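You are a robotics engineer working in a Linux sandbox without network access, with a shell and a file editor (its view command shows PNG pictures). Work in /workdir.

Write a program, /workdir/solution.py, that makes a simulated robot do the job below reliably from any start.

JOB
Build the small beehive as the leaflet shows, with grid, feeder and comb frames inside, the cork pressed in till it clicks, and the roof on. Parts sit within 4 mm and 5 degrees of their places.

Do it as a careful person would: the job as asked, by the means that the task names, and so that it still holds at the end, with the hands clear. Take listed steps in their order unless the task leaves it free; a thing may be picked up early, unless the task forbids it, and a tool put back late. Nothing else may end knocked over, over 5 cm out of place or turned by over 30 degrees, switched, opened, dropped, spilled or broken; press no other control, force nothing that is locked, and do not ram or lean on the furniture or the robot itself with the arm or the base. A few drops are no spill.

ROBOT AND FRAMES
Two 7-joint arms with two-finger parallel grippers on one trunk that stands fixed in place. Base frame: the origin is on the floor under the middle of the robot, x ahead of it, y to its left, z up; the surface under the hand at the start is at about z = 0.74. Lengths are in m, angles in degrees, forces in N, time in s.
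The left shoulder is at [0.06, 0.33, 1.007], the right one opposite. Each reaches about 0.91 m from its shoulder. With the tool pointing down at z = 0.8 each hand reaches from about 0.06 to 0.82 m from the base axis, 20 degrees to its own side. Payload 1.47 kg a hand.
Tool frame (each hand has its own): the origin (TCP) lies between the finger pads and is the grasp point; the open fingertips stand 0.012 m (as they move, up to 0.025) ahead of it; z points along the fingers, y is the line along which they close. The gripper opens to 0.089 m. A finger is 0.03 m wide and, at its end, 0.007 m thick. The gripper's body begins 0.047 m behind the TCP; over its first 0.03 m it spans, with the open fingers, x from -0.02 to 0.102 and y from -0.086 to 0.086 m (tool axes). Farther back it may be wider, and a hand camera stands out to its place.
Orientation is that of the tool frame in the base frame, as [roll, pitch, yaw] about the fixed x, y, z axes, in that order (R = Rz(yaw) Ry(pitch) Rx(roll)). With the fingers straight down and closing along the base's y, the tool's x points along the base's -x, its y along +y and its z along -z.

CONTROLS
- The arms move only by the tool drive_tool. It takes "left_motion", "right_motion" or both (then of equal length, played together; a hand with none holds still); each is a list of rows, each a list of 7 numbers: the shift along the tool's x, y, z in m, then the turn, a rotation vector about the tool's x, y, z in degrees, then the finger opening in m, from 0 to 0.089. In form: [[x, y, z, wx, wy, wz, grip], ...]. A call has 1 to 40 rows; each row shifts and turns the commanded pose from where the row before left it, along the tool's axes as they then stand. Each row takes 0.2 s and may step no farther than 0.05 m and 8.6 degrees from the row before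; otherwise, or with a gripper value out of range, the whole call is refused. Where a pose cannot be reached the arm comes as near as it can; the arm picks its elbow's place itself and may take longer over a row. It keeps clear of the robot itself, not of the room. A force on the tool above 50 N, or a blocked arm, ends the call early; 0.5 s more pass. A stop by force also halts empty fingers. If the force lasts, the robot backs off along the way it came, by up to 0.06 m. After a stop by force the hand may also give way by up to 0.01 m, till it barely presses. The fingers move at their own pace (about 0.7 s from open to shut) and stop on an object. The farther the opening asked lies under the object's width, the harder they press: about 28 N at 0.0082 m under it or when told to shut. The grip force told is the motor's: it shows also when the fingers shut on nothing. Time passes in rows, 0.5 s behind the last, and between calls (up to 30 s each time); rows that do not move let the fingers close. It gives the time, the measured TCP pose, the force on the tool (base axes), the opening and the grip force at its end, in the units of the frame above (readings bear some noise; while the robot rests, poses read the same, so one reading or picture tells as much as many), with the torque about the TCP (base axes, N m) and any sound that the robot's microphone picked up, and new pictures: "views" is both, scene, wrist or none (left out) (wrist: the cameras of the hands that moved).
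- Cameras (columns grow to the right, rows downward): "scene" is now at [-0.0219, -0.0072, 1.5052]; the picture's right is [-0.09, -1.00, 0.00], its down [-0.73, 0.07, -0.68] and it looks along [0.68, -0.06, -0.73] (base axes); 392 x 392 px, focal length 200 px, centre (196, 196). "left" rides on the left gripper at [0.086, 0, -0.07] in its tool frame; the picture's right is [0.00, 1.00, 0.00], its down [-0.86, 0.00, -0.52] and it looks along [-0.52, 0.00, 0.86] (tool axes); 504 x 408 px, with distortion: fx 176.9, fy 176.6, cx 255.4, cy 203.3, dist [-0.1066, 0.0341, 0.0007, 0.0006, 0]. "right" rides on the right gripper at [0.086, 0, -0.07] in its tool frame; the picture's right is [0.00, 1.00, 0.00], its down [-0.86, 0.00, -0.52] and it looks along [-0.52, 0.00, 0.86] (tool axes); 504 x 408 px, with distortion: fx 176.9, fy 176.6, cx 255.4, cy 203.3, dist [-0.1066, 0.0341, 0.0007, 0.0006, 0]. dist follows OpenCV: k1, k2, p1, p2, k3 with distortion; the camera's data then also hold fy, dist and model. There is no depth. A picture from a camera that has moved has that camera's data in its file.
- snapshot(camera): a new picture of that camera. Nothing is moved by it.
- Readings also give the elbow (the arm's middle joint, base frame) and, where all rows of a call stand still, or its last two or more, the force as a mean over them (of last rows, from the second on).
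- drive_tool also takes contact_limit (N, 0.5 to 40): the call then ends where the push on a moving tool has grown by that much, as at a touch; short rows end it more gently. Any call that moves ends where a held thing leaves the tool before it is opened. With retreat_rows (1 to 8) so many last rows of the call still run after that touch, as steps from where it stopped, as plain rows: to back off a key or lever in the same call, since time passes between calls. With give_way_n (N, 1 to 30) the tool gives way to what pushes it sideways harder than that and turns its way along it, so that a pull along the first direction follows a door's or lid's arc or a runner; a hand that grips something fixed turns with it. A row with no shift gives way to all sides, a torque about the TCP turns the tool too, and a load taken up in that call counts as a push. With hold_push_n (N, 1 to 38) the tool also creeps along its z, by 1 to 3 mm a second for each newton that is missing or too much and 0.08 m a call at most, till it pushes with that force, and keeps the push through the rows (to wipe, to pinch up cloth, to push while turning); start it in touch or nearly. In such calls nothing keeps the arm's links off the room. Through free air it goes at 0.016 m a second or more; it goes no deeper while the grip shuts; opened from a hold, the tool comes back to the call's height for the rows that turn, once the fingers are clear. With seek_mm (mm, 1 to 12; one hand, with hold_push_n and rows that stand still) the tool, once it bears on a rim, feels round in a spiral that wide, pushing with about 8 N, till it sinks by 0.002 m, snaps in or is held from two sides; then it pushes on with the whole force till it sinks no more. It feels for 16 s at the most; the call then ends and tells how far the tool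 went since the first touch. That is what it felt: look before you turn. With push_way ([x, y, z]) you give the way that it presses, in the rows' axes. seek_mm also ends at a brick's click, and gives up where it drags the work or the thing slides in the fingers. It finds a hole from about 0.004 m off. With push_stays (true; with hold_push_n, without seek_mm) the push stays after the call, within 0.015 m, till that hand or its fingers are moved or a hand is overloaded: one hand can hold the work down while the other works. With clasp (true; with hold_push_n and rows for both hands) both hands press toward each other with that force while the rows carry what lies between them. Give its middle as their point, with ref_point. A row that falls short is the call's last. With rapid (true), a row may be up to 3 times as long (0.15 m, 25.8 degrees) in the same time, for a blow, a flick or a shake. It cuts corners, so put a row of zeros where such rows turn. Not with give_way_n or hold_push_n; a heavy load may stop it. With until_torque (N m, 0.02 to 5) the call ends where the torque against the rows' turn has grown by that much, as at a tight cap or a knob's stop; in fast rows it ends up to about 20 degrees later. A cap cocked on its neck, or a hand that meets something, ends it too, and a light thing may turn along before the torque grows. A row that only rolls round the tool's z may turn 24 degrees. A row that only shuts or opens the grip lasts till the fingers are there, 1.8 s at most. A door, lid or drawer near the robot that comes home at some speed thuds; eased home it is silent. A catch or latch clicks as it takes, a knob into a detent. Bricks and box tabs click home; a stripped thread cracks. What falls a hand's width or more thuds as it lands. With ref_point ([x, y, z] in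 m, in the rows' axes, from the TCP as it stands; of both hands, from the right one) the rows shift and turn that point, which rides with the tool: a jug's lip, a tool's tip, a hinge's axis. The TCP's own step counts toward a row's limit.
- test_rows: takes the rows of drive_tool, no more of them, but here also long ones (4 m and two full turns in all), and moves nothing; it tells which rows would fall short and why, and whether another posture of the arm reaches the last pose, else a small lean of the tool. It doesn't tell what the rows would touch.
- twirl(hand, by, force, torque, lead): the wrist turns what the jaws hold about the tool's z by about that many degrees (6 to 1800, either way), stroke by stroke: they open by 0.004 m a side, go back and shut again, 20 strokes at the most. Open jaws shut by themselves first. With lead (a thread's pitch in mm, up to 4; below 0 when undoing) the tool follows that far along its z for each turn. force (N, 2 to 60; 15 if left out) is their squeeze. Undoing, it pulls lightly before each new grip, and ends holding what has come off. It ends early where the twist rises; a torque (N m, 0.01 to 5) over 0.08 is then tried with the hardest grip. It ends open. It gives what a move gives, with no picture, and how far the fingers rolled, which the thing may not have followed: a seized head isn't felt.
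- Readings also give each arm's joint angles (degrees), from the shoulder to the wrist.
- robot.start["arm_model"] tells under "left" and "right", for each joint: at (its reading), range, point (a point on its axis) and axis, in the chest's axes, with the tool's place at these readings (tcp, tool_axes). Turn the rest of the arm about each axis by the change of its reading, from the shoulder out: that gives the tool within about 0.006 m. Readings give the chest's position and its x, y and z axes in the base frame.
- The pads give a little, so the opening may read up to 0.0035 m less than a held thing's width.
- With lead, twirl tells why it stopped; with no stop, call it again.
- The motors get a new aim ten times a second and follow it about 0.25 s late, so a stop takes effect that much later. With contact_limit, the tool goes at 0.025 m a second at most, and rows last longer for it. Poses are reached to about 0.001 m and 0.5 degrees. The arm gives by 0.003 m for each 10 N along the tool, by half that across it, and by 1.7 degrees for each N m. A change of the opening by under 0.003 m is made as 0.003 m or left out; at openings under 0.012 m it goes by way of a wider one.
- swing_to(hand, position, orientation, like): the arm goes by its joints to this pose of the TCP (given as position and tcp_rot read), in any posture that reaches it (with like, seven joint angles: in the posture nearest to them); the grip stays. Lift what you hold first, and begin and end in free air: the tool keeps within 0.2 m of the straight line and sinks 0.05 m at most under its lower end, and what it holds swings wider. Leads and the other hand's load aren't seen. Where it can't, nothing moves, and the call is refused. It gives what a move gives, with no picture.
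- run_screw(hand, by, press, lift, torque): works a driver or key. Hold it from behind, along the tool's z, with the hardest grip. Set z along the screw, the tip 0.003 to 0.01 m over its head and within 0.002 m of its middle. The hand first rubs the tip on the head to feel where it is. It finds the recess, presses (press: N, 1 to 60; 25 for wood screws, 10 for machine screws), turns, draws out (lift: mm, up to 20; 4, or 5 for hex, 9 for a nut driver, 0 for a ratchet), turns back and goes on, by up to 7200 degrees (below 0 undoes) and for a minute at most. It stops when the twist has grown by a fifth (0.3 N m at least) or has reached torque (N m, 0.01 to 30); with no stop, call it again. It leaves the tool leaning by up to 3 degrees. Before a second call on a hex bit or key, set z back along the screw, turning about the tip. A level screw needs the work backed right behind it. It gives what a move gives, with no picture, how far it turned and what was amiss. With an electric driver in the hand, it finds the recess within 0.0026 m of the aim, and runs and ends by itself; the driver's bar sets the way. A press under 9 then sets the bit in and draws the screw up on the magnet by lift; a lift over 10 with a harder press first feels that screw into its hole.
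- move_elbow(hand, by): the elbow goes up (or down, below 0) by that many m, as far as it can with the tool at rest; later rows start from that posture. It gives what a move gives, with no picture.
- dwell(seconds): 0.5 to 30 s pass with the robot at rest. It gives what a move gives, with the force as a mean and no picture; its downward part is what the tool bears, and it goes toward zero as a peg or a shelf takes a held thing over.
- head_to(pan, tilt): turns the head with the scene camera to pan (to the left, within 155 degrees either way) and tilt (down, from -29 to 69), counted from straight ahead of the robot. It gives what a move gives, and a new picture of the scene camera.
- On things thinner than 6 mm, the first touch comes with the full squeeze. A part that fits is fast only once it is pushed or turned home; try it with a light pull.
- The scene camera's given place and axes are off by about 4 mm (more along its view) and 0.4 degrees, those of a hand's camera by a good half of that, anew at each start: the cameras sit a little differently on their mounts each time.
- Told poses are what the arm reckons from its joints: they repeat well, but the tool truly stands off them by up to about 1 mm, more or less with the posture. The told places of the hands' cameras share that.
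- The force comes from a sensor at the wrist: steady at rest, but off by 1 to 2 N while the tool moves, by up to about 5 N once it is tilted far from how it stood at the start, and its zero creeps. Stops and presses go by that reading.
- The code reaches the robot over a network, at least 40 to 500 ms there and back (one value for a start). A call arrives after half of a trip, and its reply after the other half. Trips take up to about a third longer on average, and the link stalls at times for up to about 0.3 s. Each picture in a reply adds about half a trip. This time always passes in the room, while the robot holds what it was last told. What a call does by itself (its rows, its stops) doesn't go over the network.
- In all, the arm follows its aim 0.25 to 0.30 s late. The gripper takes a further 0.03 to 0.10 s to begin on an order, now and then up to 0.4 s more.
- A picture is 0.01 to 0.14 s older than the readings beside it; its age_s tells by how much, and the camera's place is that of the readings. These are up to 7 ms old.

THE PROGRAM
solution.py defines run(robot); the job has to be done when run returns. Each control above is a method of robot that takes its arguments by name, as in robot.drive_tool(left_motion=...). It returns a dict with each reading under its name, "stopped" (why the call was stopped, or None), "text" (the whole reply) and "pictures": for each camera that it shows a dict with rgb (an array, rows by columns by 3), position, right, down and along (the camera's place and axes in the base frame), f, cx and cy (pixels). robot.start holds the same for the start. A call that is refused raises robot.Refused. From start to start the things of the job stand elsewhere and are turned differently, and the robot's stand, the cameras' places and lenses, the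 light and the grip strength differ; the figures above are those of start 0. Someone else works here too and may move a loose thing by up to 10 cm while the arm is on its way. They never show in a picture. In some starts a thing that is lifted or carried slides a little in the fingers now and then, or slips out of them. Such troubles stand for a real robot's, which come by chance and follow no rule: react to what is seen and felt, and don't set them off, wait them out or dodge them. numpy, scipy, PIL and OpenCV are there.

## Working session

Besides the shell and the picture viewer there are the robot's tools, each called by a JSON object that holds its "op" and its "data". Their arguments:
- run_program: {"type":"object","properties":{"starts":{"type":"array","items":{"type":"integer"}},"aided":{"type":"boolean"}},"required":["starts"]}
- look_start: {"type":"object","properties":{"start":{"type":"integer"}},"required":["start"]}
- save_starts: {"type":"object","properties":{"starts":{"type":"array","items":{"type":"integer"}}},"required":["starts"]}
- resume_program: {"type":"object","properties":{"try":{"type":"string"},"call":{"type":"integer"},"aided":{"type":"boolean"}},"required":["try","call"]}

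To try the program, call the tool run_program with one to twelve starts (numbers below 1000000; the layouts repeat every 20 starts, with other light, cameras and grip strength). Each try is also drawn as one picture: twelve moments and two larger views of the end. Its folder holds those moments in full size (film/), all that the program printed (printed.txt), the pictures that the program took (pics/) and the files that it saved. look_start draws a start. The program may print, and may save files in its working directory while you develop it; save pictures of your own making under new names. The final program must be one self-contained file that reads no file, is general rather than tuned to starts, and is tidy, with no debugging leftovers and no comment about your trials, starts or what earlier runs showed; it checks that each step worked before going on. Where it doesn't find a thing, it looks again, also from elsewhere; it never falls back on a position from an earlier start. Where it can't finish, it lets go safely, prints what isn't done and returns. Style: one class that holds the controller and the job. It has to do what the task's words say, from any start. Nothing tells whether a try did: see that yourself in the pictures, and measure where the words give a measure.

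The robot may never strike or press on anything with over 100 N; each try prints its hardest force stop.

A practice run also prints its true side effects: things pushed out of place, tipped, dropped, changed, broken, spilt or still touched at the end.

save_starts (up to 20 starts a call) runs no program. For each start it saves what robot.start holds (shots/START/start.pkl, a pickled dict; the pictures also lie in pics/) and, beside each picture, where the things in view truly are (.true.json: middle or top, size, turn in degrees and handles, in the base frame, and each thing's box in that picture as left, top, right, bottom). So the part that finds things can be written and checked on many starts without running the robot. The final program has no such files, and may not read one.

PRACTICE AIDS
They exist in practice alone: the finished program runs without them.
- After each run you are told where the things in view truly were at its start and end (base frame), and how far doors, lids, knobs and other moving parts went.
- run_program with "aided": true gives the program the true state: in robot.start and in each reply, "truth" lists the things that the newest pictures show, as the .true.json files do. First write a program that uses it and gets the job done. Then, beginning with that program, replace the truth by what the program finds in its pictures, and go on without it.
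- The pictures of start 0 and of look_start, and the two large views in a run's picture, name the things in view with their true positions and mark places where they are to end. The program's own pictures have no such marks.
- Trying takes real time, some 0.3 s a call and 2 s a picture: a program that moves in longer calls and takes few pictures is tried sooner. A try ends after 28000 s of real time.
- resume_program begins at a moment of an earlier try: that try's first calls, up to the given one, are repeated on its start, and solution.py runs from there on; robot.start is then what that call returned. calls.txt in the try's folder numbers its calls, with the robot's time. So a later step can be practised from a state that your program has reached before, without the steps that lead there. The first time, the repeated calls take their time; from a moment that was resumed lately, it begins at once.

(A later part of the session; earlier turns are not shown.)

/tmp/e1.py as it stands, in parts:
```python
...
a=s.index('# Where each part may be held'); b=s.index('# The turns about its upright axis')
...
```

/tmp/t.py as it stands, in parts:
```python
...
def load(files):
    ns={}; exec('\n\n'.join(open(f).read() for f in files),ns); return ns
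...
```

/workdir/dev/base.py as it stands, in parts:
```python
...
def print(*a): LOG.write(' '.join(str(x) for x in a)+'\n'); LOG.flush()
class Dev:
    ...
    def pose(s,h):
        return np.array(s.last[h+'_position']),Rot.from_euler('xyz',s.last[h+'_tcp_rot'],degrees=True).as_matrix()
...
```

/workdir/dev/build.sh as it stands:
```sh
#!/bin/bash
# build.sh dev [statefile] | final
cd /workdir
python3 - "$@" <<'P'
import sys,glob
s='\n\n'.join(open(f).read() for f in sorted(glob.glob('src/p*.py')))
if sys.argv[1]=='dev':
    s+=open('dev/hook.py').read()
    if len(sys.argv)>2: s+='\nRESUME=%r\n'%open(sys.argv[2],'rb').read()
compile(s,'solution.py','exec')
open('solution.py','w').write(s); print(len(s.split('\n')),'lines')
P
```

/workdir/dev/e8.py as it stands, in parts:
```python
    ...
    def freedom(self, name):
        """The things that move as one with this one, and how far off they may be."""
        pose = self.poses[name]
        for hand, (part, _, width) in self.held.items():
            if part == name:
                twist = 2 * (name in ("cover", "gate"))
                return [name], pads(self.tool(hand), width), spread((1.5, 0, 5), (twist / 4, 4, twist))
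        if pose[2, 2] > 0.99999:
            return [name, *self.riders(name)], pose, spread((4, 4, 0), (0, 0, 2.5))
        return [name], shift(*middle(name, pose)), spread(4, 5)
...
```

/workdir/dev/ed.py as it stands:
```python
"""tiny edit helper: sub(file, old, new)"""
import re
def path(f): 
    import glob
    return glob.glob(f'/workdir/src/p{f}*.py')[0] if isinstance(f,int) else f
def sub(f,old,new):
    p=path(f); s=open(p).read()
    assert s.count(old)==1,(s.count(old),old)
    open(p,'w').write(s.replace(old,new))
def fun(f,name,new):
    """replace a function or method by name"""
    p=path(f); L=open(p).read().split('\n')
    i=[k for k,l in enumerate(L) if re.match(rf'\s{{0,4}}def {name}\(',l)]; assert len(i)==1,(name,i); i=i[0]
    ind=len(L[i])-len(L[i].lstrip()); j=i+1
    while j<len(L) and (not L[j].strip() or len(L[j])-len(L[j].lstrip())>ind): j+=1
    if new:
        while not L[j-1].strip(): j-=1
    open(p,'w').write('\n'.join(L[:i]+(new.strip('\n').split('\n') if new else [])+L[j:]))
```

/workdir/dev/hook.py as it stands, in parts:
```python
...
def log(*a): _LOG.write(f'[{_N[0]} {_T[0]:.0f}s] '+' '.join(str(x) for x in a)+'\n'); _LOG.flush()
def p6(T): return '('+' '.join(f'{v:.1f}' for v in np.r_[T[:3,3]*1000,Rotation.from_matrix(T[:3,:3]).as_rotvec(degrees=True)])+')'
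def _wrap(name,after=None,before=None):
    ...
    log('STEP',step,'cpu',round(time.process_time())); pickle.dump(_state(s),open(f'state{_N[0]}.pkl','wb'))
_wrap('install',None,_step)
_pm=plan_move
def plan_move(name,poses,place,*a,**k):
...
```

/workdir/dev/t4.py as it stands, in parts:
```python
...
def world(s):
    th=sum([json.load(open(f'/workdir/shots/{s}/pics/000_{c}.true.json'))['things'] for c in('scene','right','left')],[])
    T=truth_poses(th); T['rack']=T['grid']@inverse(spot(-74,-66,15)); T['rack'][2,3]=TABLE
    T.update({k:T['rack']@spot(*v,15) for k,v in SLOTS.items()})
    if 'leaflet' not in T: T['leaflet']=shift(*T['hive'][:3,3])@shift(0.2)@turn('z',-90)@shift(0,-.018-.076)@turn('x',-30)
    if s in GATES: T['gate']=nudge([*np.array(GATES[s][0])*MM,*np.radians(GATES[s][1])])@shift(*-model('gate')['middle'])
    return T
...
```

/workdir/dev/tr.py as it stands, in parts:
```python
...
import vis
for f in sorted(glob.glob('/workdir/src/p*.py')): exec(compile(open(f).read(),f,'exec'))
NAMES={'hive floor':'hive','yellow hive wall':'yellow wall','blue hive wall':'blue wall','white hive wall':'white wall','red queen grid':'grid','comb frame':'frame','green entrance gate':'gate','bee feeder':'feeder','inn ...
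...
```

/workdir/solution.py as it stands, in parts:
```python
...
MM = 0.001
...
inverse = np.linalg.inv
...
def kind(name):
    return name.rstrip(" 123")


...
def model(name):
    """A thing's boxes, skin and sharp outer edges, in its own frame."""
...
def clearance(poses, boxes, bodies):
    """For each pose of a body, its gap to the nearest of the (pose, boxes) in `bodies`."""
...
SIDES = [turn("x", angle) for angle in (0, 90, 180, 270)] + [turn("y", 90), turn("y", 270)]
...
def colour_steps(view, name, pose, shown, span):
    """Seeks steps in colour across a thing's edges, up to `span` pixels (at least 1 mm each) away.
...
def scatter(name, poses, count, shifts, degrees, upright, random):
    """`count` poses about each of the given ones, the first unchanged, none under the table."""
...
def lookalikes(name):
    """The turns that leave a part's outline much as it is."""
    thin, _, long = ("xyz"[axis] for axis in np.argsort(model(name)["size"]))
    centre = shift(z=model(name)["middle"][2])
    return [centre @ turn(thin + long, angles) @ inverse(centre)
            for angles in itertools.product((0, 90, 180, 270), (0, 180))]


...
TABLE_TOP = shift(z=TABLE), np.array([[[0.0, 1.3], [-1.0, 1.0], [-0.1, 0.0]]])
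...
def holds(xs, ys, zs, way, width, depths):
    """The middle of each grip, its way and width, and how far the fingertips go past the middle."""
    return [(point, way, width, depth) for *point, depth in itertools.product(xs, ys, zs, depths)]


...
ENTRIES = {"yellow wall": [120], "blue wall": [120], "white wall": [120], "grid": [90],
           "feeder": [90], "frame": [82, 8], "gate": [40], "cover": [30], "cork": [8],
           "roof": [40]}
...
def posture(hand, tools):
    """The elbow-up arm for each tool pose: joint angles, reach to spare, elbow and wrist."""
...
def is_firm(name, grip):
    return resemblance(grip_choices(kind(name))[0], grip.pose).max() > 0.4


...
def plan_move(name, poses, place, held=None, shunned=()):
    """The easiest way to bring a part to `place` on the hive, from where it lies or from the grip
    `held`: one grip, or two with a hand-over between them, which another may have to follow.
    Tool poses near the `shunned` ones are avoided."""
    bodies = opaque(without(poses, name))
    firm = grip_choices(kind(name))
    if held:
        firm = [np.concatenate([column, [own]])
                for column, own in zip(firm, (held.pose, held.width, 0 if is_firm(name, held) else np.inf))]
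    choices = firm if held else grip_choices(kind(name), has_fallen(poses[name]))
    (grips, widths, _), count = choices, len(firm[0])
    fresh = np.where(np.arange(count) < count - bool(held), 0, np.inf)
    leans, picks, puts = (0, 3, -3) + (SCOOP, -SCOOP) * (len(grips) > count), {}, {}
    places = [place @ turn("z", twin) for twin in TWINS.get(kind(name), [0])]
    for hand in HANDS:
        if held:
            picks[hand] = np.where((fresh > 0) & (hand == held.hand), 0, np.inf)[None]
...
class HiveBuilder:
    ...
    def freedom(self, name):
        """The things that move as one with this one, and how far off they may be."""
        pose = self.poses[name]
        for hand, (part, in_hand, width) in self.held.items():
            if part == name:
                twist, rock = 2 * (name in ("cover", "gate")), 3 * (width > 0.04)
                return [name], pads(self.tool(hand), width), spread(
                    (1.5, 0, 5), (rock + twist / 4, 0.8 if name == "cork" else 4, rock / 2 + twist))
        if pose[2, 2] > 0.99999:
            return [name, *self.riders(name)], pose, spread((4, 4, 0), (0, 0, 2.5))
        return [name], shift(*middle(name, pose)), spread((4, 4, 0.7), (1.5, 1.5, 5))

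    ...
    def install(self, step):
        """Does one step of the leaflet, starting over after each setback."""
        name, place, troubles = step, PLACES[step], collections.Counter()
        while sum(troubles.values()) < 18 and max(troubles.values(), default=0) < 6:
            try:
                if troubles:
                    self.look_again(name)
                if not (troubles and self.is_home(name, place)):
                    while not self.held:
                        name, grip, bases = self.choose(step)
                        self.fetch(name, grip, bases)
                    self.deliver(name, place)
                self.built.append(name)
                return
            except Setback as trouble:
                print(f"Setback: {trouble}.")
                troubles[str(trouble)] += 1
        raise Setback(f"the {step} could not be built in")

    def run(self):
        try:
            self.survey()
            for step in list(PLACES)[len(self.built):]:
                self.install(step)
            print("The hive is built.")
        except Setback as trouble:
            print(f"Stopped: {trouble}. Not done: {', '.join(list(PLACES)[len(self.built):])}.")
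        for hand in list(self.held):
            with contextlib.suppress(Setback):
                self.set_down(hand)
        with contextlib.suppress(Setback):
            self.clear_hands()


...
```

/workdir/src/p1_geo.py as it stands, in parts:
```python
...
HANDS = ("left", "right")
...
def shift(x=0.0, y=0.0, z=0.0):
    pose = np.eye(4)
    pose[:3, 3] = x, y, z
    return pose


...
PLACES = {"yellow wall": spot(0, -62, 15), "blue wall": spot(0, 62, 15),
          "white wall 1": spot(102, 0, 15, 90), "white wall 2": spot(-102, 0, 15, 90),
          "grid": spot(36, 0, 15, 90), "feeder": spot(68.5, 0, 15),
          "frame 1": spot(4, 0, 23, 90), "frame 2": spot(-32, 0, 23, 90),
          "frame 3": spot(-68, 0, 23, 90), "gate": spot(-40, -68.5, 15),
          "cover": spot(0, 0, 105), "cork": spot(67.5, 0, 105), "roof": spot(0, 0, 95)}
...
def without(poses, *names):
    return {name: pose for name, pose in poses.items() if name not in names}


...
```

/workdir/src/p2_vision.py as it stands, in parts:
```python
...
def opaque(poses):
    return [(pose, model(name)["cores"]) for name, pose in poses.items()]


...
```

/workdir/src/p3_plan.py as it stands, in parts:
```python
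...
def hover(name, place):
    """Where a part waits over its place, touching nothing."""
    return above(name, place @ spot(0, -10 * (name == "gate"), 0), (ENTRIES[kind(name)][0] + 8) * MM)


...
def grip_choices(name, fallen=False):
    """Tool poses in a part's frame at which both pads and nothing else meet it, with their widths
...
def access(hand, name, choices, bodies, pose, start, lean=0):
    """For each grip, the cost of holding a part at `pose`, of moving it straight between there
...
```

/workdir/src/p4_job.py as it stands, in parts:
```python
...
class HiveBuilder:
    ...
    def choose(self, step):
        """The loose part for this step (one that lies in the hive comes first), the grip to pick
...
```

```bash
cd /workdir/dev; export OMP_NUM_THREADS=1 OPENBLAS_NUM_THREADS=1 PYTHONPATH=.:$PYTHONPATH; mkdir -p /tmp/old; sed 's#/workdir/src/p#/workdir/dev/src_bak8/p#' tr.py > /tmp/old/tr.py; cp t4.py /tmp/old/; cd /tmp/old; (python3 t4.py 2 3 4 5 8 > /tmp/a.txt &  python3 t4.py 9 11 12 13 18 > /tmp/b.txt; wait); cat /tmp/a.txt /tmp/b.txt | sed -E 's/wh[12] [^|]*\|//g; s/fr[123] [^|]*\|//g'
```

```text
2: yel 1.9 l23|bll inf |grd 7.5 l30>r8|fer 1.4 r0|gae 6.3 l2w44>r15w18|cor 1.4 r8|cok 0.7 r8|rof 2.1 r15| 25
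3: yel 0.0 r0|bll 0.1 r8|grd 0.0 r0|fer 0.3 r8|cor 0.3 r0|cok inf |rof inf | 31
4: yel 0.7 l8|bll inf |grd 0.5 l8|fer 0.4 r8|gae 7.6 l40w3>r8w18|cor 0.2 r0|cok inf |rof 0.0 r0| 27
5: yel 0.0 r0|bll 0.1 r0|grd 0.0 r0|fer 0.3 r8|cor 0.2 r0|cok 0.6 r8|rof inf | 25
8: yel 1.8 r15|bll 1.2 l15|grd 0.4 r8|fer 0.3 r8|gae inf |cor 0.0 r0|cok 0.5 r0|rof inf | 26
9: yel 0.0 l0|bll 0.1 l0|grd 0.0 l0|fer 0.4 l8|gae 6.7 l33w3>r8w18|cor 0.3 r0|cok inf |rof 3.6 r8L| 37
11: yel 7.1 l30>r15|bll 0.7 l8|grd 0.5 l8|fer 0.4 r8|gae inf |cor 0.4 r0|cok 0.7 l8|rof 0.2 r0| 30
12: yel 0.7 l15|bll 2.5 l23|grd 1.1 l15|fer 0.3 r7|gae inf |cor 0.5 r0|cok 0.5 r0|rof 0.0 r0| 27
13: yel 0.1 l0|bll 2.4 l23|grd 0.8 l15|fer 0.4 r8|cor 0.1 r0|cok inf |rof 0.0 r0| 22
18: yel 0.6 r0|bll 0.5 l0|grd 0.1 r0|fer 0.4 r8|gae 6.3 l9w44>r8w18|cor 0.6 r0|cok 0.4 l0|rof inf | 33
```

```bash
cd /workdir/dev; export OMP_NUM_THREADS=1 OPENBLAS_NUM_THREADS=1 PYTHONPATH=.:$PYTHONPATH; cat > v9.py <<'E'
from t4 import *
for s,n in ((3,'cork'),(3,'roof'),(5,'roof'),(18,'roof'),(13,'cork'),(9,'cork'),(4,'cork'),(8,'roof')):
    T=world(s)
    for k in list(PLACES)[:list(PLACES).index(n)]: T[k]=T['hive']@PLACES[k]
    B=opaque(without(T,n)); ch=grip_choices(n)
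    print(s,n,p6(T[n])[:3],'hive',p6(T['hive']@PLACES[n])[[0,1,5]],{h:(round(float(min(access(h,n,ch,B,T[n],shift(z=.015)@T[n],l).min() for l in (0,3,-3))),1),round(float(access(h,n,ch,B,T['hive']@PLACES[n],T['hive']@hover(n,PLACES[n])).min()),1)) for h in HANDS})
E
python3 v9.py; grep -h -E "plan (roof|cork)|find m1 (roof|cork)" ../runs/023_start18/log.txt ../runs/022_start13/log.txt ../runs/033_start5/log.txt | cut -c1-150
```

```text
3 cork [ 638. -262.  740.] hive [ 516.2 -263.2  -89. ] {'left': (inf, 0.9), 'right': (inf, 0.2)}
3 roof [ 560.  -490.   740.5] hive [ 515.  -195.7  -89. ] {'left': (inf, 0.5), 'right': (inf, 0.0)}
5 roof [ 584.  -528.   740.5] hive [ 538.4 -202.9  -74. ] {'left': (inf, 0.5), 'right': (inf, 0.0)}
18 roof [ 621.  -448.   740.5] hive [ 568.1 -153.9   82. ] {'left': (inf, 0.7), 'right': (inf, 0.0)}
13 cork [ 764. -199.  740.] hive [ 615.  -167.5  -90. ] {'left': (inf, 0.8), 'right': (inf, 0.2)}
9 cork [668. -23. 740.] hive [ 514.5 -112.9  -98. ] {'left': (inf, 0.2), 'right': (inf, 0.2)}
4 cork [ 740. -170.  740.] hive [654.4 -77.7  -4. ] {'left': (inf, 0.7), 'right': (inf, 0.2)}
8 roof [ 698.  -433.   740.5] hive [ 627.4 -157.6  104. ] {'left': (inf, 1.0), 'right': (inf, 0.0)}
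[33 63s]  find m1 roof True (621.2 -447.3 774.5 0.0 0.0 84.9) 0.82
[33 63s]  find m1 cork True (426.9 -189.8 752.0 0.0 0.0 157.7) 0.79
[491 948s]  plan cork 0.4 left w28 lean0 (0.0 0.0 35.3 178.5 23.5 -0.0)
[506 988s]  plan cork 0.4 left w28 lean0 (0.0 0.0 35.3 178.5 23.5 -0.0)
[532 1041s]  plan roof 0.0 right w20 lean0 (-0.0 0.0 75.5 0.0 180.0 0.0)
[545 1065s]  plan roof 0.0 right w20 lean0 (-0.0 0.0 75.5 0.0 180.0 0.0)
[31 57s]  find m1 roof True (663.9 -447.0 774.5 0.0 0.0 96.8) 0.86
[31 57s]  find m1 cork True (763.1 -198.4 752.0 0.0 0.0 51.7) 0.76
[480 940s]  plan cork 1.3 right w28 lean0 (-0.8 2.9 39.6 139.0 -106.7 9.1)
[492 971s]  plan cork 0.1 right w28 lean0 (-0.8 2.9 39.6 139.0 -106.7 9.1)
[517 1024s]  plan roof 0.0 right w20 lean0 (-0.0 0.0 75.5 0.0 180.0 0.0)
[529 1046s]  plan roof 0.0 right w20 lean0 (-0.0 0.0 75.5 0.0 180.0 0.0)
[32 69s]  find m1 roof True (583.9 -528.5 774.5 0.0 0.0 84.0) 0.84
[32 69s]  find m1 cork True (333.2 -306.2 752.0 0.0 0.0 147.7) 0.75
[938 2220s]  plan cork 0.7 right w28 lean0 (-2.9 0.8 39.6 177.1 -23.3 11.6)
[951 2256s]  plan cork 0.1 right w28 lean0 (-2.9 0.8 39.6 177.1 -23.3 11.6)
[975 2312s]  plan roof 0.0 right w20 lean0 (-0.0 0.0 75.5 0.0 180.0 0.0)
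[988 2338s]  plan roof 0.0 right w20 lean0 (-0.0 0.0 75.5 0.0 180.0 0.0)
[1022 2402s]  plan roof 0.0 right w20 lean0 (0.0 -0.0 75.5 -180.0 0.0 0.0)
[1033 2444s]  plan roof 0.0 right w20 lean0 (0.0 -0.0 75.5 -180.0 0.0 0.0)
```

```bash
cd /workdir/dev; export OMP_NUM_THREADS=1 OPENBLAS_NUM_THREADS=1 PYTHONPATH=.:$PYTHONPATH; cat > v10.py <<'E'
"""choose() on the logged state of every step"""
from tr import *
from multiprocessing import Pool
import re
def one(r):
    out=r.split('/')[-1]+': '
    for c,step in re.findall(r'\[(\d+) \d+s\] STEP (.*) cpu',open(r+'/log.txt').read()):
        b=HiveBuilder(_R); vars(b).update(pickle.load(open(f'{r}/state{c}.pkl','rb')))
        n,g,bases=b.choose(step); out+=f"{n[:2]}{n[-1]}:{g.hand[0] if g else 'NONE'}{'+'.join(bases).upper()} "
    return out
if __name__=='__main__':
    with Pool(2) as P:
        for x in P.imap(one,sys.argv[1:]): print(x,flush=True)
E
timeout 570 python3 v10.py ../runs/022* ../runs/023* ../runs/033_start[2457] ../runs/024_start8
```

```text
multiprocessing.pool.RemoteTraceback: 
"""
Traceback (most recent call last):
  File "/workdir/dev/v10.py", line 8, in one
    b=HiveBuilder(_R); vars(b).update(pickle.load(open(f'{r}/state{c}.pkl','rb')))
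                  ^^
NameError: name '_R' is not defined
"""

The above exception was the direct cause of the following exception:

Traceback (most recent call last):
  File "/workdir/dev/v10.py", line 13, in <module>
    for x in P.imap(one,sys.argv[1:]): print(x,flush=True)
             ~~~~~~^^^^^^^^^^^^^^^^^^
NameError: name '_R' is not defined
```

```bash
cd /workdir; dev/build.sh final; awk 'length>100{print FILENAME": "FNR": "length}' src/*.py | wc -l; awk 'length>100{print FNR": "$0}' src/*.py; python3 - <<'E'
import ast,collections,re
s=open('/workdir/solution.py').read(); t=ast.parse(s)
names=collections.Counter(re.findall(r'[A-Za-z_]\w*',s))
for n in ast.walk(t):
    if isinstance(n,(ast.FunctionDef,ast.ClassDef)) and names[n.name]<2: print('unused',n.name)
    if isinstance(n,ast.FunctionDef):
        st={x.id for x in ast.walk(n) if isinstance(x,ast.Name) and isinstance(x.ctx,ast.Store)}|{a.arg for a in n.args.args}
        ld={x.id for x in ast.walk(n) if isinstance(x,ast.Name) and isinstance(x.ctx,ast.Load)}
        if st-ld-{'_'}: print('unused local',n.name,st-ld-{'_'})
for n in t.body:
    if isinstance(n,ast.Assign):
        for x in ast.walk(n.targets[0]):
            if isinstance(x,ast.Name) and names[x.id]<2: print('unused const',x.id)
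E
```

```text
1882 lines
20
115:        for x0, x1, y0, y1 in ((96.3, 115, 56.2, 75), (89.2, 96.3, 66.7, 75), (89.2, 97.5, 49.2, 57.4),
119:     + [box("walnut", x - half, x + half, y + s * slot, y + s * (slot + 5.3), 15, 26) for s in (1, -1)
135:        for x, y, low, high in ((24.8, 45.4, 0.5, 12), (25.18, 45.78, 12, 24), (25.56, 46.16, 24, 36),
132:     refined = np.clip((before - after) / np.minimum(before - 2 * step + after, -1e-6) / 4, -0.5, 0.5)
153:     states[1:, 6 * group:6 * group + 6] += random.normal(size=(119, 6)) * random.gamma(2, 0.6, (119, 1))
197:                 points, slopes, *steps = colour_steps(view, name, now[name], shown[number, name], span)
384:     return poses[np.argmax(clearance(poses, model(name)["cores"], opaque(known) + [TABLE_TOP]) < MM)]
402:     level = scatter(name, start @ centre @ SIDES @ inverse(centre), 250, size / 4, 180, True, random)
454:             match = best_of(match, *(fit(match.pose @ other, WIDE_SPAN) for other in lookalikes(name)))
29:             + holds(xs[1:-1], [0], [height / 2], EDGES, height, thickness / 2 - np.array([1.5, 3, 6])))
52:     + holds([36], [7], (30, 45), ENDS, 15, (1.8, 0)) + holds([-40], [-8], [27], ENDS, 55.4, (2.8, 0)),
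240:     return above(name, place @ spot(0, -10 * (name == "gate"), 0), (ENTRIES[kind(name)][0] + 8) * MM)
312:                 for column, own in zip(firm, (held.pose, held.width, 0 if is_firm(name, held) else np.inf))]
329:         return Grip(hand, grips[index], widths[index], picked * leans[picks[hand][:, index].argmin()])
349:             giver, taker = ((own.pose, hand_boxes(min(own.width + 0.012, WIDE_OPEN))) for own in pair)
100:             self.call("swing_to", hand=hand, position=pose[:3, 3].tolist(), orientation=angles.tolist(),
124:         if np.abs(posture(hand, way[-1])["joints"] - self.reading[f"{hand}_joint angles"]).max() > 12:
263:         self.mounts = {camera: mount @ move for (camera, mount), move in zip(self.mounts.items(), moves)}
350:         """Opens the fingers a little, or rolls them off a wide plate, and draws them along `back`."""
427:             height -= np.clip(min(abs(height - mark) for mark in [0, *ENTRIES[kind(name)]]) - 2, 1, 5)
unused __init__
unused local freedom {'in_hand'}
```

```bash
cd /workdir/dev; export OMP_NUM_THREADS=1 OPENBLAS_NUM_THREADS=1 PYTHONPATH=.:$PYTHONPATH; cp ../solution.py /tmp/before.py; python3 - <<'E'
from ed import *
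sub(1,'''((96.3, 115, 56.2, 75), (89.2, 96.3, 66.7, 75), (89.2, 97.5, 49.2, 57.4),
                              (106.8, 115, 49.2, 56.2))],''','''((96.3, 115, 56.2, 75), (89.2, 96.3, 66.7, 75),
                              (89.2, 97.5, 49.2, 57.4), (106.8, 115, 49.2, 56.2))],''')
sub(1,'''15, 26) for s in (1, -1)
''','''15, 26)
       for s in (1, -1)
''')
sub(1,'''(25.18, 45.78, 12, 24), (25.56, 46.16, 24, 36),
                               (25.94, 46.54, 36, 48), (26.32, 46.92, 48, 59.6))''','''(25.18, 45.78, 12, 24),
                               (25.56, 46.16, 24, 36), (25.94, 46.54, 36, 48),
                               (26.32, 46.92, 48, 59.6))''')
sub(2,"-1e-6) / 4, -0.5, 0.5)","-1e-6) / 4,\n                      -0.5, 0.5)")
sub(2,"+= random.normal(size=(119, 6)) * random.gamma(2, 0.6, (119, 1))","+= (random.normal(size=(119, 6))\n                                            * random.gamma(2, 0.6, (119, 1)))")
sub(2,"colour_steps(view, name, now[name], shown[number, name], span)","colour_steps(view, name, now[name],\n                                                      shown[number, name], span)")
sub(2,'''    return poses[np.argmax(clearance(poses, model(name)["cores"], opaque(known) + [TABLE_TOP]) < MM)]''','''    room = clearance(poses, model(name)["cores"], opaque(known) + [TABLE_TOP])
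    return poses[np.argmax(room < MM)]''')
sub(2,'''    level = scatter(name, start @ centre @ SIDES @ inverse(centre), 250, size / 4, 180, True, random)''','''    sides = start @ centre @ SIDES @ inverse(centre)
    level = scatter(name, sides, 250, size / 4, 180, True, random)''')
sub(2,"WIDE_SPAN) for other in lookalikes(name)))","WIDE_SPAN)\n                                     for other in lookalikes(name)))")
sub(3,"EDGES, height, thickness / 2 - np","EDGES, height,\n                    thickness / 2 - np")
sub(3,"(1.8, 0)) + holds([-40]","(1.8, 0))\n    + holds([-40]")
sub(3,'''(name == "gate"), 0), (ENTRIES''','''(name == "gate"), 0),\n                 (ENTRIES''')
sub(3,'''        firm = [np.concatenate([column, [own]])
                for column, own in zip(firm, (held.pose, held.width, 0 if is_firm(name, held) else np.inf))]''','''        present = held.pose, held.width, 0 if is_firm(name, held) else np.inf
        firm = [np.concatenate([column, [own]]) for column, own in zip(firm, present)]''')
sub(3,"widths[index], picked * leans","widths[index],\n                    picked * leans")
sub(3,"WIDE_OPEN))) for own in pair)","WIDE_OPEN)))\n                            for own in pair)")
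sub(4,'''position=pose[:3, 3].tolist(), orientation=angles.tolist(),
''','''position=pose[:3, 3].tolist(),
                      orientation=angles.tolist(),
''')
sub(4,'''        if np.abs(posture(hand, way[-1])["joints"] - self.reading[f"{hand}_joint angles"]).max() > 12:''','''        drift = posture(hand, way[-1])["joints"] - self.reading[f"{hand}_joint angles"]
        if np.abs(drift).max() > 12:''')
sub(4,"mount @ move for (camera","mount @ move\n                       for (camera")
sub(4,"Opens the fingers a little, or rolls them off a wide plate, and draws them along `back`.","Opens the fingers a little, or rolls them off a wide plate, and draws them back.")
sub(4,'''            height -= np.clip(min(abs(height - mark) for mark in [0, *ENTRIES[kind(name)]]) - 2, 1, 5)''','''            nearest = min(abs(height - mark) for mark in [0, *ENTRIES[kind(name)]])
            height -= np.clip(nearest - 2, 1, 5)''')
sub(4,"for hand, (part, in_hand, width) in self.held.items():","for hand, (part, _, width) in self.held.items():")
sub(4,"for step in list(PLACES)[len(self.built):]:","for step in PLACES:")
sub(4,'''        except Setback as trouble:
            print(f"Stopped''','''        except Exception as trouble:  # Whatever went wrong, the hands still have to let go safely.
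            print(f"Stopped''')
sub('hook.py',"_wrap('install',None,_step)","_wrap('install',None,_step)\n_in=HiveBuilder.install; HiveBuilder.install=lambda s,step:_in(s,step) if list(PLACES).index(step)>=len(s.built) else None")
E
./build.sh final; awk 'length>100' ../solution.py; sed -i 's/^from tr import \*/from tr import *\nfrom tr import _R/' v10.py; cp -r ../src src_bak9; timeout 560 python3 v10.py ../runs/022* ../runs/023* ../runs/033_start[2457] ../runs/024_start8
```

```text
1899 lines
022_start1: yel:l bll:l wh1:r wh2:l grd:l fer:r fr2:r fr3:l fr3:l gae:l cor:r cok:r rof:r 
022_start12: yel:l bll:l wh1:l wh2:l grd:l fer:r fr2:r fr1:r fr3:r gae:lHIVE cor:r cok:l rof:r 
022_start13: yel:l bll:l wh1:r wh2:l grd:l fer:r fr2:r fr3:l fr3:l gae:lRACK cor:r cok:r rof:r 
022_start14: yel:l bll:l wh1:r wh2:l grd:r fer:r fr2:r fr2:r fr3:r gae:l cor:r cok:r rof:r 
022_start6: yel:l bll:l wh1:r wh2:l grd:l fer:l fr3:l fr3:l fr3:l gae:l cor:r cok:r rof:r 
023_start15: yel:r bll:l wh2:l wh2:r grd:l fer:l fr3:r fr3:r fr3:r gae:l cor:r cok:l rof:r 
023_start16: yel:l bll:l wh2:l wh2:l grd:l fer:l fr3:l fr3:l fr3:l gae:l cor:r cok:l rof:r 
023_start17: yel:l bll:r wh1:r wh2:l grd:r fer:r fr3:r fr3:r fr3:r gae:l cor:r cok:r rof:r 
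023_start18: yel:r bll:l wh1:r wh2:r grd:r fer:r fr3:r fr3:r fr1:r gae:l cor:r cok:l rof:r 
023_start19: yel:l bll:l wh2:l wh2:l grd:l fer:l fr3:l fr3:l fr3:l gae:l cor:r cok:r rof:r 
033_start2: yel:l bll:lRACK+HIVE wh1:r wh2:l grd:l fer:r fr2:r fr1:r fr3:l gae:l cor:r cok:r rof:r 
033_start4: yel:l bll:l wh1:r wh2:l grd:l fer:r fr2:r fr1:l fr3:l gae:l cor:r cok:r rof:r 
033_start5: yel:r bll:r wh2:r wh1:r grd:r fer:r fr3:r fr1:l fr3:r gae:l cor:r cok:r rof:r 
033_start7: yel:r bll:r wh1:r wh2:r grd:r fer:r fr1:r fr2:r fr3:r gae:l cor:r cok:r rof:r 
024_start8: yel:r bll:l wh1:r wh2:r grd:r fer:r fr2:r fr2:r fr3:r gae:lHIVE cor:r 
```

{"op": "run_program", "data": {"starts": [100,101,102,103,104,105,106,107,108,109]}}

```text
start 100: the program ran to its end; ended at 1214 s after 523 calls; force stops 0; side effects: none; picture: runs/036_start100/film.png
truly, at the start (base frame, m): hive floor middle [0.59, -0.112, 0.807], turned 76.0 degrees; yellow hive wall middle [0.601, 0.184, 0.8], turned -100.0 degrees; blue hive wall middle [0.663, 0.173, 0.8], turned -100.0 degrees; white hive wall middle [0.552, 0.308, 0.8], turned -100.0 degrees; white hive wall middle [0.527, 0.162, 0.8], turned -100.0 degrees; red queen grid middle [0.487, 0.319, 0.799], turned -100.0 degrees; comb frame middle [0.462, 0.173, 0.796], turned -100.0 degrees; comb frame middle [0.422, 0.33, 0.796], turned -100.0 degrees; comb frame middle [0.397, 0.184, 0.796], turned -100.0 degrees; green entrance gate middle [0.732, 0.336, 0.754], turned -83.0 degrees; bee feeder middle [0.392, -0.117, 0.782], turned -176.0 degrees; inner cover middle [0.4, -0.442, 0.753], turned -92.0 degrees; hive roof middle [0.613, -0.436, 0.775], turned -85.0 degrees; cork middle [0.41, -0.238, 0.752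], turned 71.0 degrees; panel board middle [0.54, 0.235, 0.771], turned -100.0 degrees
truly, at the end (base frame, m): hive floor middle [0.591, -0.112, 0.807], turned 75.0 degrees; blue hive wall middle [0.519, -0.093, 0.8], turned 75.0 degrees; white hive wall middle [0.603, -0.01, 0.8], turned 165.0 degrees; hive roof middle [0.577, -0.107, 0.87], turned -105.0 degrees
Setback: the gate has left the fingers.
The hive is built.

start 101: the program ran to its end; ended at 1130 s after 481 calls; force stops 0; side effects: none; picture: runs/036_start101/film.png
truly, at the start (base frame, m): hive floor middle [0.528, -0.107, 0.807], turned -106.0 degrees; yellow hive wall middle [0.568, 0.174, 0.8], turned -91.0 degrees; blue hive wall middle [0.631, 0.172, 0.8], turned -91.0 degrees; white hive wall middle [0.501, 0.289, 0.8], turned -91.0 degrees; white hive wall middle [0.498, 0.141, 0.8], turned -91.0 degrees; red queen grid middle [0.436, 0.291, 0.799], turned -91.0 degrees; comb frame middle [0.432, 0.143, 0.796], turned -91.0 degrees; comb frame middle [0.37, 0.292, 0.796], turned -91.0 degrees; comb frame middle [0.366, 0.144, 0.796], turned -91.0 degrees; green entrance gate middle [0.425, 0.415, 0.754], turned -149.0 degrees; bee feeder middle [0.336, -0.045, 0.782], turned 177.0 degrees; inner cover middle [0.416, -0.376, 0.753], turned -89.0 degrees; hive roof middle [0.649, -0.445, 0.775], turned -179.0 degrees; cork middle [0.308, -0.226, 0.752], turned -160.0 degrees; panel board middle [0.5, 0.215, 0.771], turned -91.0 degrees; leaflet middle [0.809, -0.083, 0.873], turned -88.0 degrees
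truly, at the end (base frame, m): hive floor middle [0.528, -0.107, 0.807], turned -106.0 degrees; yellow hive wall middle [0.482, -0.094, 0.8], turned -106.0 degrees; white hive wall middle [0.572, -0.013, 0.8], turned 164.0 degrees; white hive wall middle [0.515, -0.21, 0.8], turned 164.0 degrees; green entrance gate middle [0.478, -0.052, 0.788], turned -106.0 degrees; hive roof middle [0.544, -0.111, 0.87], turned -106.0 degrees
The hive is built.

start 102: the program ran to its end; ended at 1351 s after 571 calls; force stops 0; side effects: none; picture: runs/036_start102/film.png
truly, at the start (base frame, m): hive floor middle [0.715, -0.077, 0.807], turned -94.0 degrees; yellow hive wall middle [0.725, 0.187, 0.8], turned -94.0 degrees; blue hive wall middle [0.788, 0.183, 0.8], turned -94.0 degrees; white hive wall middle [0.664, 0.306, 0.8], turned -94.0 degrees; white hive wall middle [0.654, 0.158, 0.8], turned -94.0 degrees; red queen grid middle [0.598, 0.311, 0.799], turned -94.0 degrees; comb frame middle [0.588, 0.163, 0.796], turned -94.0 degrees; comb frame middle [0.532, 0.315, 0.796], turned -94.0 degrees; comb frame middle [0.522, 0.168, 0.796], turned -94.0 degrees; green entrance gate middle [0.47, 0.222, 0.745], turned -4.0 degrees; bee feeder middle [0.528, -0.117, 0.782], turned 140.0 degrees; inner cover middle [0.508, -0.421, 0.753], turned -91.0 degrees; hive roof middle [0.701, -0.409, 0.775], turned -102.0 degrees; cork middle [0.469, -0.261, 0.752], turned 20.0 degrees
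truly, at the end (base frame, m): hive floor middle [0.676, -0.078, 0.807], turned -94.0 degrees; yellow hive wall middle [0.627, -0.075, 0.8], turned -94.0 degrees; white hive wall middle [0.698, 0.022, 0.8], turned 176.0 degrees; white hive wall middle [0.684, -0.181, 0.8], turned 176.0 degrees; green entrance gate middle [0.615, -0.033, 0.788], turned -93.0 degrees; hive roof middle [0.69, -0.08, 0.87], turned -94.0 degrees
The hive is built.

start 103: the program ran to its end; ended at 1130 s after 492 calls; force stops 0; side effects: none; picture: runs/036_start103/film.png
truly, at the start (base frame, m): hive floor middle [0.5, -0.196, 0.807], turned -89.0 degrees; yellow hive wall middle [0.561, 0.059, 0.8], turned -89.0 degrees; blue hive wall middle [0.624, 0.06, 0.8], turned -89.0 degrees; white hive wall middle [0.49, 0.172, 0.8], turned -89.0 degrees; white hive wall middle [0.492, 0.024, 0.8], turned -89.0 degrees; red queen grid middle [0.424, 0.171, 0.799], turned -89.0 degrees; comb frame middle [0.426, 0.023, 0.796], turned -89.0 degrees; comb frame middle [0.358, 0.17, 0.796], turned -89.0 degrees; comb frame middle [0.36, 0.022, 0.796], turned -89.0 degrees; green entrance gate middle [0.664, 0.2, 0.75], turned 163.0 degrees; bee feeder middle [0.329, -0.247, 0.782], turned -67.0 degrees; inner cover middle [0.324, -0.519, 0.753], turned -92.0 degrees; hive roof middle [0.56, -0.49, 0.775], turned -112.0 degrees; cork middle [0.638, -0.262, 0.752], turned 176.0 degrees; panel board middle [0.491, 0.098, 0.771], turned -89.0 degrees; leaflet middle [0.782, -0.103, 0.873], turned -87.0 degrees
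truly, at the end (base frame, m): hive floor middle [0.501, -0.195, 0.807], turned -89.0 degrees; yellow hive wall middle [0.453, -0.194, 0.8], turned -89.0 degrees; white hive wall middle [0.516, -0.093, 0.8], turned -179.0 degrees; green entrance gate middle [0.437, -0.154, 0.788], turned -89.0 degrees; hive roof middle [0.516, -0.194, 0.87], turned -89.0 degrees
The hive is built.

start 104: the program ran to its end; ended at 974 s after 466 calls; force stops 0; side effects: none; picture: runs/036_start104/film.png
truly, at the start (base frame, m): hive floor middle [0.586, -0.088, 0.807], turned -4.0 degrees; yellow hive wall middle [0.682, 0.172, 0.8], turned -88.0 degrees; blue hive wall middle [0.745, 0.175, 0.8], turned -88.0 degrees; white hive wall middle [0.609, 0.284, 0.8], turned -88.0 degrees; white hive wall middle [0.614, 0.136, 0.8], turned -88.0 degrees; red queen grid middle [0.543, 0.281, 0.799], turned -88.0 degrees; comb frame middle [0.548, 0.134, 0.796], turned -88.0 degrees; comb frame middle [0.477, 0.279, 0.796], turned -88.0 degrees; comb frame middle [0.482, 0.131, 0.796], turned -88.0 degrees; bee feeder middle [0.394, -0.187, 0.782], turned 161.0 degrees; inner cover middle [0.446, -0.393, 0.753], turned -86.0 degrees; hive roof middle [0.698, -0.439, 0.775], turned 175.0 degrees; cork middle [0.74, -0.17, 0.752], turned 167.0 degrees
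truly, at the end (base frame, m): hive floor middle [0.586, -0.088, 0.807], turned -4.0 degrees; yellow hive wall middle [0.582, -0.137, 0.8], turned -4.0 degrees; blue hive wall middle [0.592, -0.014, 0.8], turned -4.0 degrees; white hive wall middle [0.485, -0.066, 0.8], turned -94.0 degrees; green entrance gate middle [0.541, -0.149, 0.788], turned -5.0 degrees; hive roof middle [0.588, -0.074, 0.87], turned 176.0 degrees
The hive is built.

start 105: the program ran to its end; ended at 904 s after 458 calls; force stops 0; side effects: none; picture: runs/036_start105/film.png
truly, at the start (base frame, m): hive floor middle [0.524, -0.207, 0.807], turned -74.0 degrees; yellow hive wall middle [0.53, 0.088, 0.8], turned -92.0 degrees; blue hive wall middle [0.594, 0.086, 0.8], turned -92.0 degrees; white hive wall middle [0.465, 0.204, 0.8], turned -92.0 degrees; white hive wall middle [0.46, 0.056, 0.8], turned -92.0 degrees; red queen grid middle [0.399, 0.206, 0.799], turned -92.0 degrees; comb frame middle [0.394, 0.058, 0.796], turned -92.0 degrees; comb frame middle [0.333, 0.209, 0.796], turned -92.0 degrees; comb frame middle [0.328, 0.061, 0.796], turned -92.0 degrees; green entrance gate middle [0.583, 0.328, 0.754], turned -71.0 degrees; bee feeder middle [0.33, -0.097, 0.782], turned -82.0 degrees; inner cover middle [0.35, -0.552, 0.753], turned -80.0 degrees; hive roof middle [0.584, -0.528, 0.775], turned 84.0 degrees; cork middle [0.333, -0.306, 0.752], turned -129.0 degrees; panel board middle [0.463, 0.13, 0.771], turned -92.0 degrees
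truly, at the end (base frame, m): hive floor middle [0.525, -0.207, 0.807], turned -74.0 degrees; yellow hive wall middle [0.48, -0.221, 0.8], turned -74.0 degrees; blue hive wall middle [0.597, -0.187, 0.8], turned -74.0 degrees; green entrance gate middle [0.454, -0.187, 0.788], turned -74.0 degrees; hive roof middle [0.54, -0.202, 0.87], turned 105.0 degrees
The hive is built.

start 106: the program ran to its end; ended at 941 s after 475 calls; force stops 0; side effects: none; picture: runs/036_start106/film.png
truly, at the start (base frame, m): hive floor middle [0.539, -0.062, 0.807], turned -88.0 degrees; yellow hive wall middle [0.523, 0.192, 0.8], turned -91.0 degrees; blue hive wall middle [0.586, 0.191, 0.8], turned -91.0 degrees; white hive wall middle [0.455, 0.307, 0.8], turned -91.0 degrees; white hive wall middle [0.454, 0.159, 0.8], turned -91.0 degrees; red queen grid middle [0.389, 0.307, 0.799], turned -91.0 degrees; comb frame middle [0.388, 0.159, 0.796], turned -91.0 degrees; comb frame middle [0.323, 0.308, 0.796], turned -91.0 degrees; comb frame middle [0.322, 0.16, 0.796], turned -91.0 degrees; green entrance gate middle [0.608, 0.437, 0.745], turned -167.0 degrees; bee feeder middle [0.333, -0.021, 0.782], turned 15.0 degrees; inner cover middle [0.414, -0.36, 0.753], turned -71.0 degrees; hive roof middle [0.687, -0.375, 0.775], turned 178.0 degrees; cork middle [0.385, -0.178, 0.752], turned -20.0 degrees; panel board middle [0.454, 0.233, 0.771], turned -91.0 degrees; leaflet middle [0.778, -0.041, 0.873], turned -90.0 degrees
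truly, at the end (base frame, m): hive floor middle [0.539, -0.063, 0.807], turned -88.0 degrees; yellow hive wall middle [0.492, -0.066, 0.8], turned -88.0 degrees; white hive wall middle [0.55, 0.039, 0.8], turned -178.0 degrees; green entrance gate middle [0.475, -0.026, 0.788], turned -88.0 degrees; hive roof middle [0.553, -0.061, 0.87], turned -88.0 degrees; panel board middle [0.454, 0.233, 0.771], turned -91.0 degrees
The hive is built.

start 107: the program ran to its end; ended at 2376 s after 998 calls; force stops 0; side effects: none; picture: runs/036_start107/film.png
truly, at the start (base frame, m): hive floor middle [0.544, -0.224, 0.807], turned 167.0 degrees; yellow hive wall middle [0.542, 0.035, 0.8], turned -102.0 degrees; blue hive wall middle [0.604, 0.022, 0.8], turned -102.0 degrees; white hive wall middle [0.497, 0.161, 0.8], turned -102.0 degrees; white hive wall middle [0.467, 0.016, 0.8], turned -102.0 degrees; red queen grid middle [0.433, 0.174, 0.799], turned -102.0 degrees; comb frame middle [0.403, 0.029, 0.796], turned -102.0 degrees; comb frame middle [0.368, 0.187, 0.796], turned -102.0 degrees; comb frame middle [0.338, 0.043, 0.796], turned -102.0 degrees; green entrance gate middle [0.657, 0.194, 0.754], turned -15.0 degrees; bee feeder middle [0.343, -0.2, 0.782], turned -20.0 degrees; inner cover middle [0.337, -0.466, 0.753], turned -92.0 degrees; hive roof middle [0.557, -0.514, 0.775], turned -80.0 degrees; cork middle [0.323, -0.305, 0.752], turned 65.0 degrees; panel board middle [0.482, 0.088, 0.771], turned -102.0 degrees
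truly, at the end (base frame, m): hive floor middle [0.545, -0.224, 0.807], turned 167.0 degrees; yellow hive wall middle [0.556, -0.177, 0.8], turned 167.0 degrees; blue hive wall middle [0.529, -0.297, 0.8], turned 167.0 degrees; white hive wall middle [0.443, -0.215, 0.8], turned -103.0 degrees; comb frame middle [0.538, -0.237, 0.804], turned -102.0 degrees; comb frame middle [0.608, -0.254, 0.804], turned -102.0 degrees; comb frame middle [0.573, -0.246, 0.804], turned -103.0 degrees; green entrance gate middle [0.598, -0.171, 0.788], turned 167.0 degrees; inner cover middle [0.542, -0.238, 0.858], turned 167.0 degrees; hive roof middle [0.557, -0.514, 0.775], turned -80.0 degrees; cork middle [0.477, -0.223, 0.86], turned 169.0 degrees
Setback: the cork has left the fingers.
Setback: the cork is not where it was.
Setback: the cork is not where it was.
Setback: the fingers have missed the cork.
Setback: the cork has not clicked.
Setback: the cork has not clicked.
Setback: the cork has not clicked.
Setback: the fingers have missed the cork.
Setback: the cork has not clicked.
Setback: the cork has not clicked.
Setback: the cork has not clicked.
Stopped: the cork could not be built in. Not done: cork, roof.

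start 108: the program ran to its end; ended at 1096 s after 514 calls; force stops 0; side effects: none; picture: runs/036_start108/film.png
truly, at the start (base frame, m): hive floor middle [0.642, -0.154, 0.807], turned 104.0 degrees; yellow hive wall middle [0.627, 0.14, 0.8], turned -86.0 degrees; blue hive wall middle [0.691, 0.144, 0.8], turned -86.0 degrees; white hive wall middle [0.551, 0.249, 0.8], turned -86.0 degrees; white hive wall middle [0.561, 0.101, 0.8], turned -86.0 degrees; red queen grid middle [0.485, 0.244, 0.799], turned -86.0 degrees; comb frame middle [0.495, 0.097, 0.796], turned -86.0 degrees; comb frame middle [0.419, 0.24, 0.796], turned -86.0 degrees; comb frame middle [0.429, 0.092, 0.796], turned -86.0 degrees; green entrance gate middle [0.654, 0.401, 0.745], turned -66.0 degrees; bee feeder middle [0.453, -0.052, 0.782], turned -120.0 degrees; inner cover middle [0.47, -0.436, 0.753], turned 93.0 degrees; hive roof middle [0.698, -0.433, 0.775], turned -172.0 degrees; cork middle [0.413, -0.169, 0.752], turned -138.0 degrees; panel board middle [0.556, 0.175, 0.771], turned -86.0 degrees
truly, at the end (base frame, m): hive floor middle [0.642, -0.154, 0.807], turned 104.0 degrees; yellow hive wall middle [0.689, -0.141, 0.8], turned 104.0 degrees; blue hive wall middle [0.57, -0.172, 0.8], turned 104.0 degrees; white hive wall middle [0.652, -0.257, 0.8], turned -166.0 degrees; white hive wall middle [0.603, -0.059, 0.8], turned -166.0 degrees; red queen grid middle [0.619, -0.124, 0.799], turned -166.0 degrees; comb frame middle [0.645, -0.223, 0.804], turned -165.0 degrees; comb frame middle [0.627, -0.153, 0.804], turned -165.0 degrees; comb frame middle [0.635, -0.188, 0.804], turned -166.0 degrees; green entrance gate middle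 [0.654, 0.401, 0.745], turned -66.0 degrees; bee feeder middle [0.611, -0.09, 0.797], turned -76.0 degrees; inner cover middle [0.47, -0.436, 0.753], turned 93.0 degrees; hive roof middle [0.698, -0.433, 0.775], turned -172.0 degrees; cork middle [0.413, -0.169, 0.752], turned -138.0 degrees
Setback: the hive is not where it was.
Setback: the hive is not where it was.
Setback: the hive is not where it was.
Setback: the hive is not where it was.
Setback: the hive is not where it was.
Setback: the hive is not where it was.
Stopped: the gate could not be built in. Not done: gate, cover, cork, roof.

start 109: the program ran to its end; ended at 990 s after 467 calls; force stops 0; side effects: none; picture: runs/036_start109/film.png
truly, at the start (base frame, m): hive floor middle [0.509, -0.044, 0.807], turned -98.0 degrees; yellow hive wall middle [0.551, 0.249, 0.8], turned -100.0 degrees; blue hive wall middle [0.613, 0.238, 0.8], turned -100.0 degrees; white hive wall middle [0.503, 0.373, 0.8], turned -100.0 degrees; white hive wall middle [0.477, 0.228, 0.8], turned -100.0 degrees; red queen grid middle [0.438, 0.385, 0.799], turned -100.0 degrees; comb frame middle [0.412, 0.239, 0.796], turned -100.0 degrees; comb frame middle [0.373, 0.397, 0.796], turned -100.0 degrees; comb frame middle [0.347, 0.251, 0.796], turned -100.0 degrees; green entrance gate middle [0.695, 0.349, 0.754], turned 152.0 degrees; bee feeder middle [0.345, -0.067, 0.782], turned -7.0 degrees; inner cover middle [0.39, -0.361, 0.753], turned -70.0 degrees; hive roof middle [0.594, -0.383, 0.775], turned 92.0 degrees; cork middle [0.668, -0.023, 0.752], turned 84.0 degrees; leaflet middle [0.814, -0.036, 0.873], turned -93.0 degrees; panel board middle [0.49, 0.301, 0.771], turned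 -100.0 degrees
truly, at the end (base frame, m): hive floor middle [0.509, -0.045, 0.807], turned -98.0 degrees; yellow hive wall middle [0.461, -0.038, 0.8], turned -98.0 degrees; white hive wall middle [0.51, -0.148, 0.8], turned 172.0 degrees; green entrance gate middle [0.451, 0.004, 0.788], turned -98.0 degrees; hive roof middle [0.524, -0.047, 0.87], turned 82.0 degrees; panel board middle [0.49, 0.301, 0.771], turned -100.0 degrees
The hive is built.
```

```bash
cd /workdir; cp solution.py dev/final_v1.py; dev/build.sh dev; ls runs/036_start107/pics | wc -l; ls runs/036_start107/pics | tail -5
```

```text
1990 lines
566
994_left.png
996_left.json
996_left.png
998_left.json
998_left.png
```

{"op": "run_program", "data": {"starts": [107,108], "aided": true}}

```text
start 107: the program ran to its end; ended at 1267 s after 576 calls; force stops 0; side effects: none; picture: runs/037_start107/film.png
truly, at the start (base frame, m): hive floor middle [0.544, -0.224, 0.807], turned 167.0 degrees; yellow hive wall middle [0.542, 0.035, 0.8], turned -102.0 degrees; blue hive wall middle [0.604, 0.022, 0.8], turned -102.0 degrees; white hive wall middle [0.497, 0.161, 0.8], turned -102.0 degrees; white hive wall middle [0.467, 0.016, 0.8], turned -102.0 degrees; red queen grid middle [0.433, 0.174, 0.799], turned -102.0 degrees; comb frame middle [0.403, 0.029, 0.796], turned -102.0 degrees; comb frame middle [0.368, 0.187, 0.796], turned -102.0 degrees; comb frame middle [0.338, 0.043, 0.796], turned -102.0 degrees; green entrance gate middle [0.657, 0.194, 0.754], turned -15.0 degrees; bee feeder middle [0.343, -0.2, 0.782], turned -20.0 degrees; inner cover middle [0.337, -0.466, 0.753], turned -92.0 degrees; hive roof middle [0.557, -0.514, 0.775], turned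 -80.0 degrees; cork middle [0.323, -0.305, 0.752], turned 65.0 degrees; panel board middle [0.482, 0.088, 0.771], turned -102.0 degrees
truly, at the end (base frame, m): hive floor middle [0.545, -0.223, 0.807], turned 168.0 degrees; yellow hive wall middle [0.554, -0.176, 0.8], turned 168.0 degrees; blue hive wall middle [0.53, -0.297, 0.8], turned 168.0 degrees; white hive wall middle [0.442, -0.216, 0.8], turned -102.0 degrees; green entrance gate middle [0.597, -0.169, 0.788], turned 168.0 degrees; hive roof middle [0.542, -0.239, 0.87], turned -13.0 degrees
Setback: the gate has left the fingers.
Setback: the cork is not where it was.
The hive is built.

start 108: the program ran to its end; ended at 1024 s after 513 calls; force stops 0; side effects: none; picture: runs/037_start108/film.png
truly, at the start (base frame, m): hive floor middle [0.642, -0.154, 0.807], turned 104.0 degrees; yellow hive wall middle [0.627, 0.14, 0.8], turned -86.0 degrees; blue hive wall middle [0.691, 0.144, 0.8], turned -86.0 degrees; white hive wall middle [0.551, 0.249, 0.8], turned -86.0 degrees; white hive wall middle [0.561, 0.101, 0.8], turned -86.0 degrees; red queen grid middle [0.485, 0.244, 0.799], turned -86.0 degrees; comb frame middle [0.495, 0.097, 0.796], turned -86.0 degrees; comb frame middle [0.419, 0.24, 0.796], turned -86.0 degrees; comb frame middle [0.429, 0.092, 0.796], turned -86.0 degrees; green entrance gate middle [0.654, 0.401, 0.745], turned -66.0 degrees; bee feeder middle [0.453, -0.052, 0.782], turned -120.0 degrees; inner cover middle [0.47, -0.436, 0.753], turned 93.0 degrees; hive roof middle [0.698, -0.433, 0.775], turned -172.0 degrees; cork middle [0.413, -0.169, 0.752], turned -138.0 degrees; panel board middle [0.556, 0.175, 0.771], turned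 -86.0 degrees
truly, at the end (base frame, m): hive floor middle [0.605, -0.151, 0.807], turned 105.0 degrees; yellow hive wall middle [0.652, -0.139, 0.8], turned 105.0 degrees; blue hive wall middle [0.533, -0.171, 0.8], turned 105.0 degrees; green entrance gate middle [0.678, -0.173, 0.788], turned 105.0 degrees; hive roof middle [0.59, -0.156, 0.87], turned -75.0 degrees
The hive is built.
```

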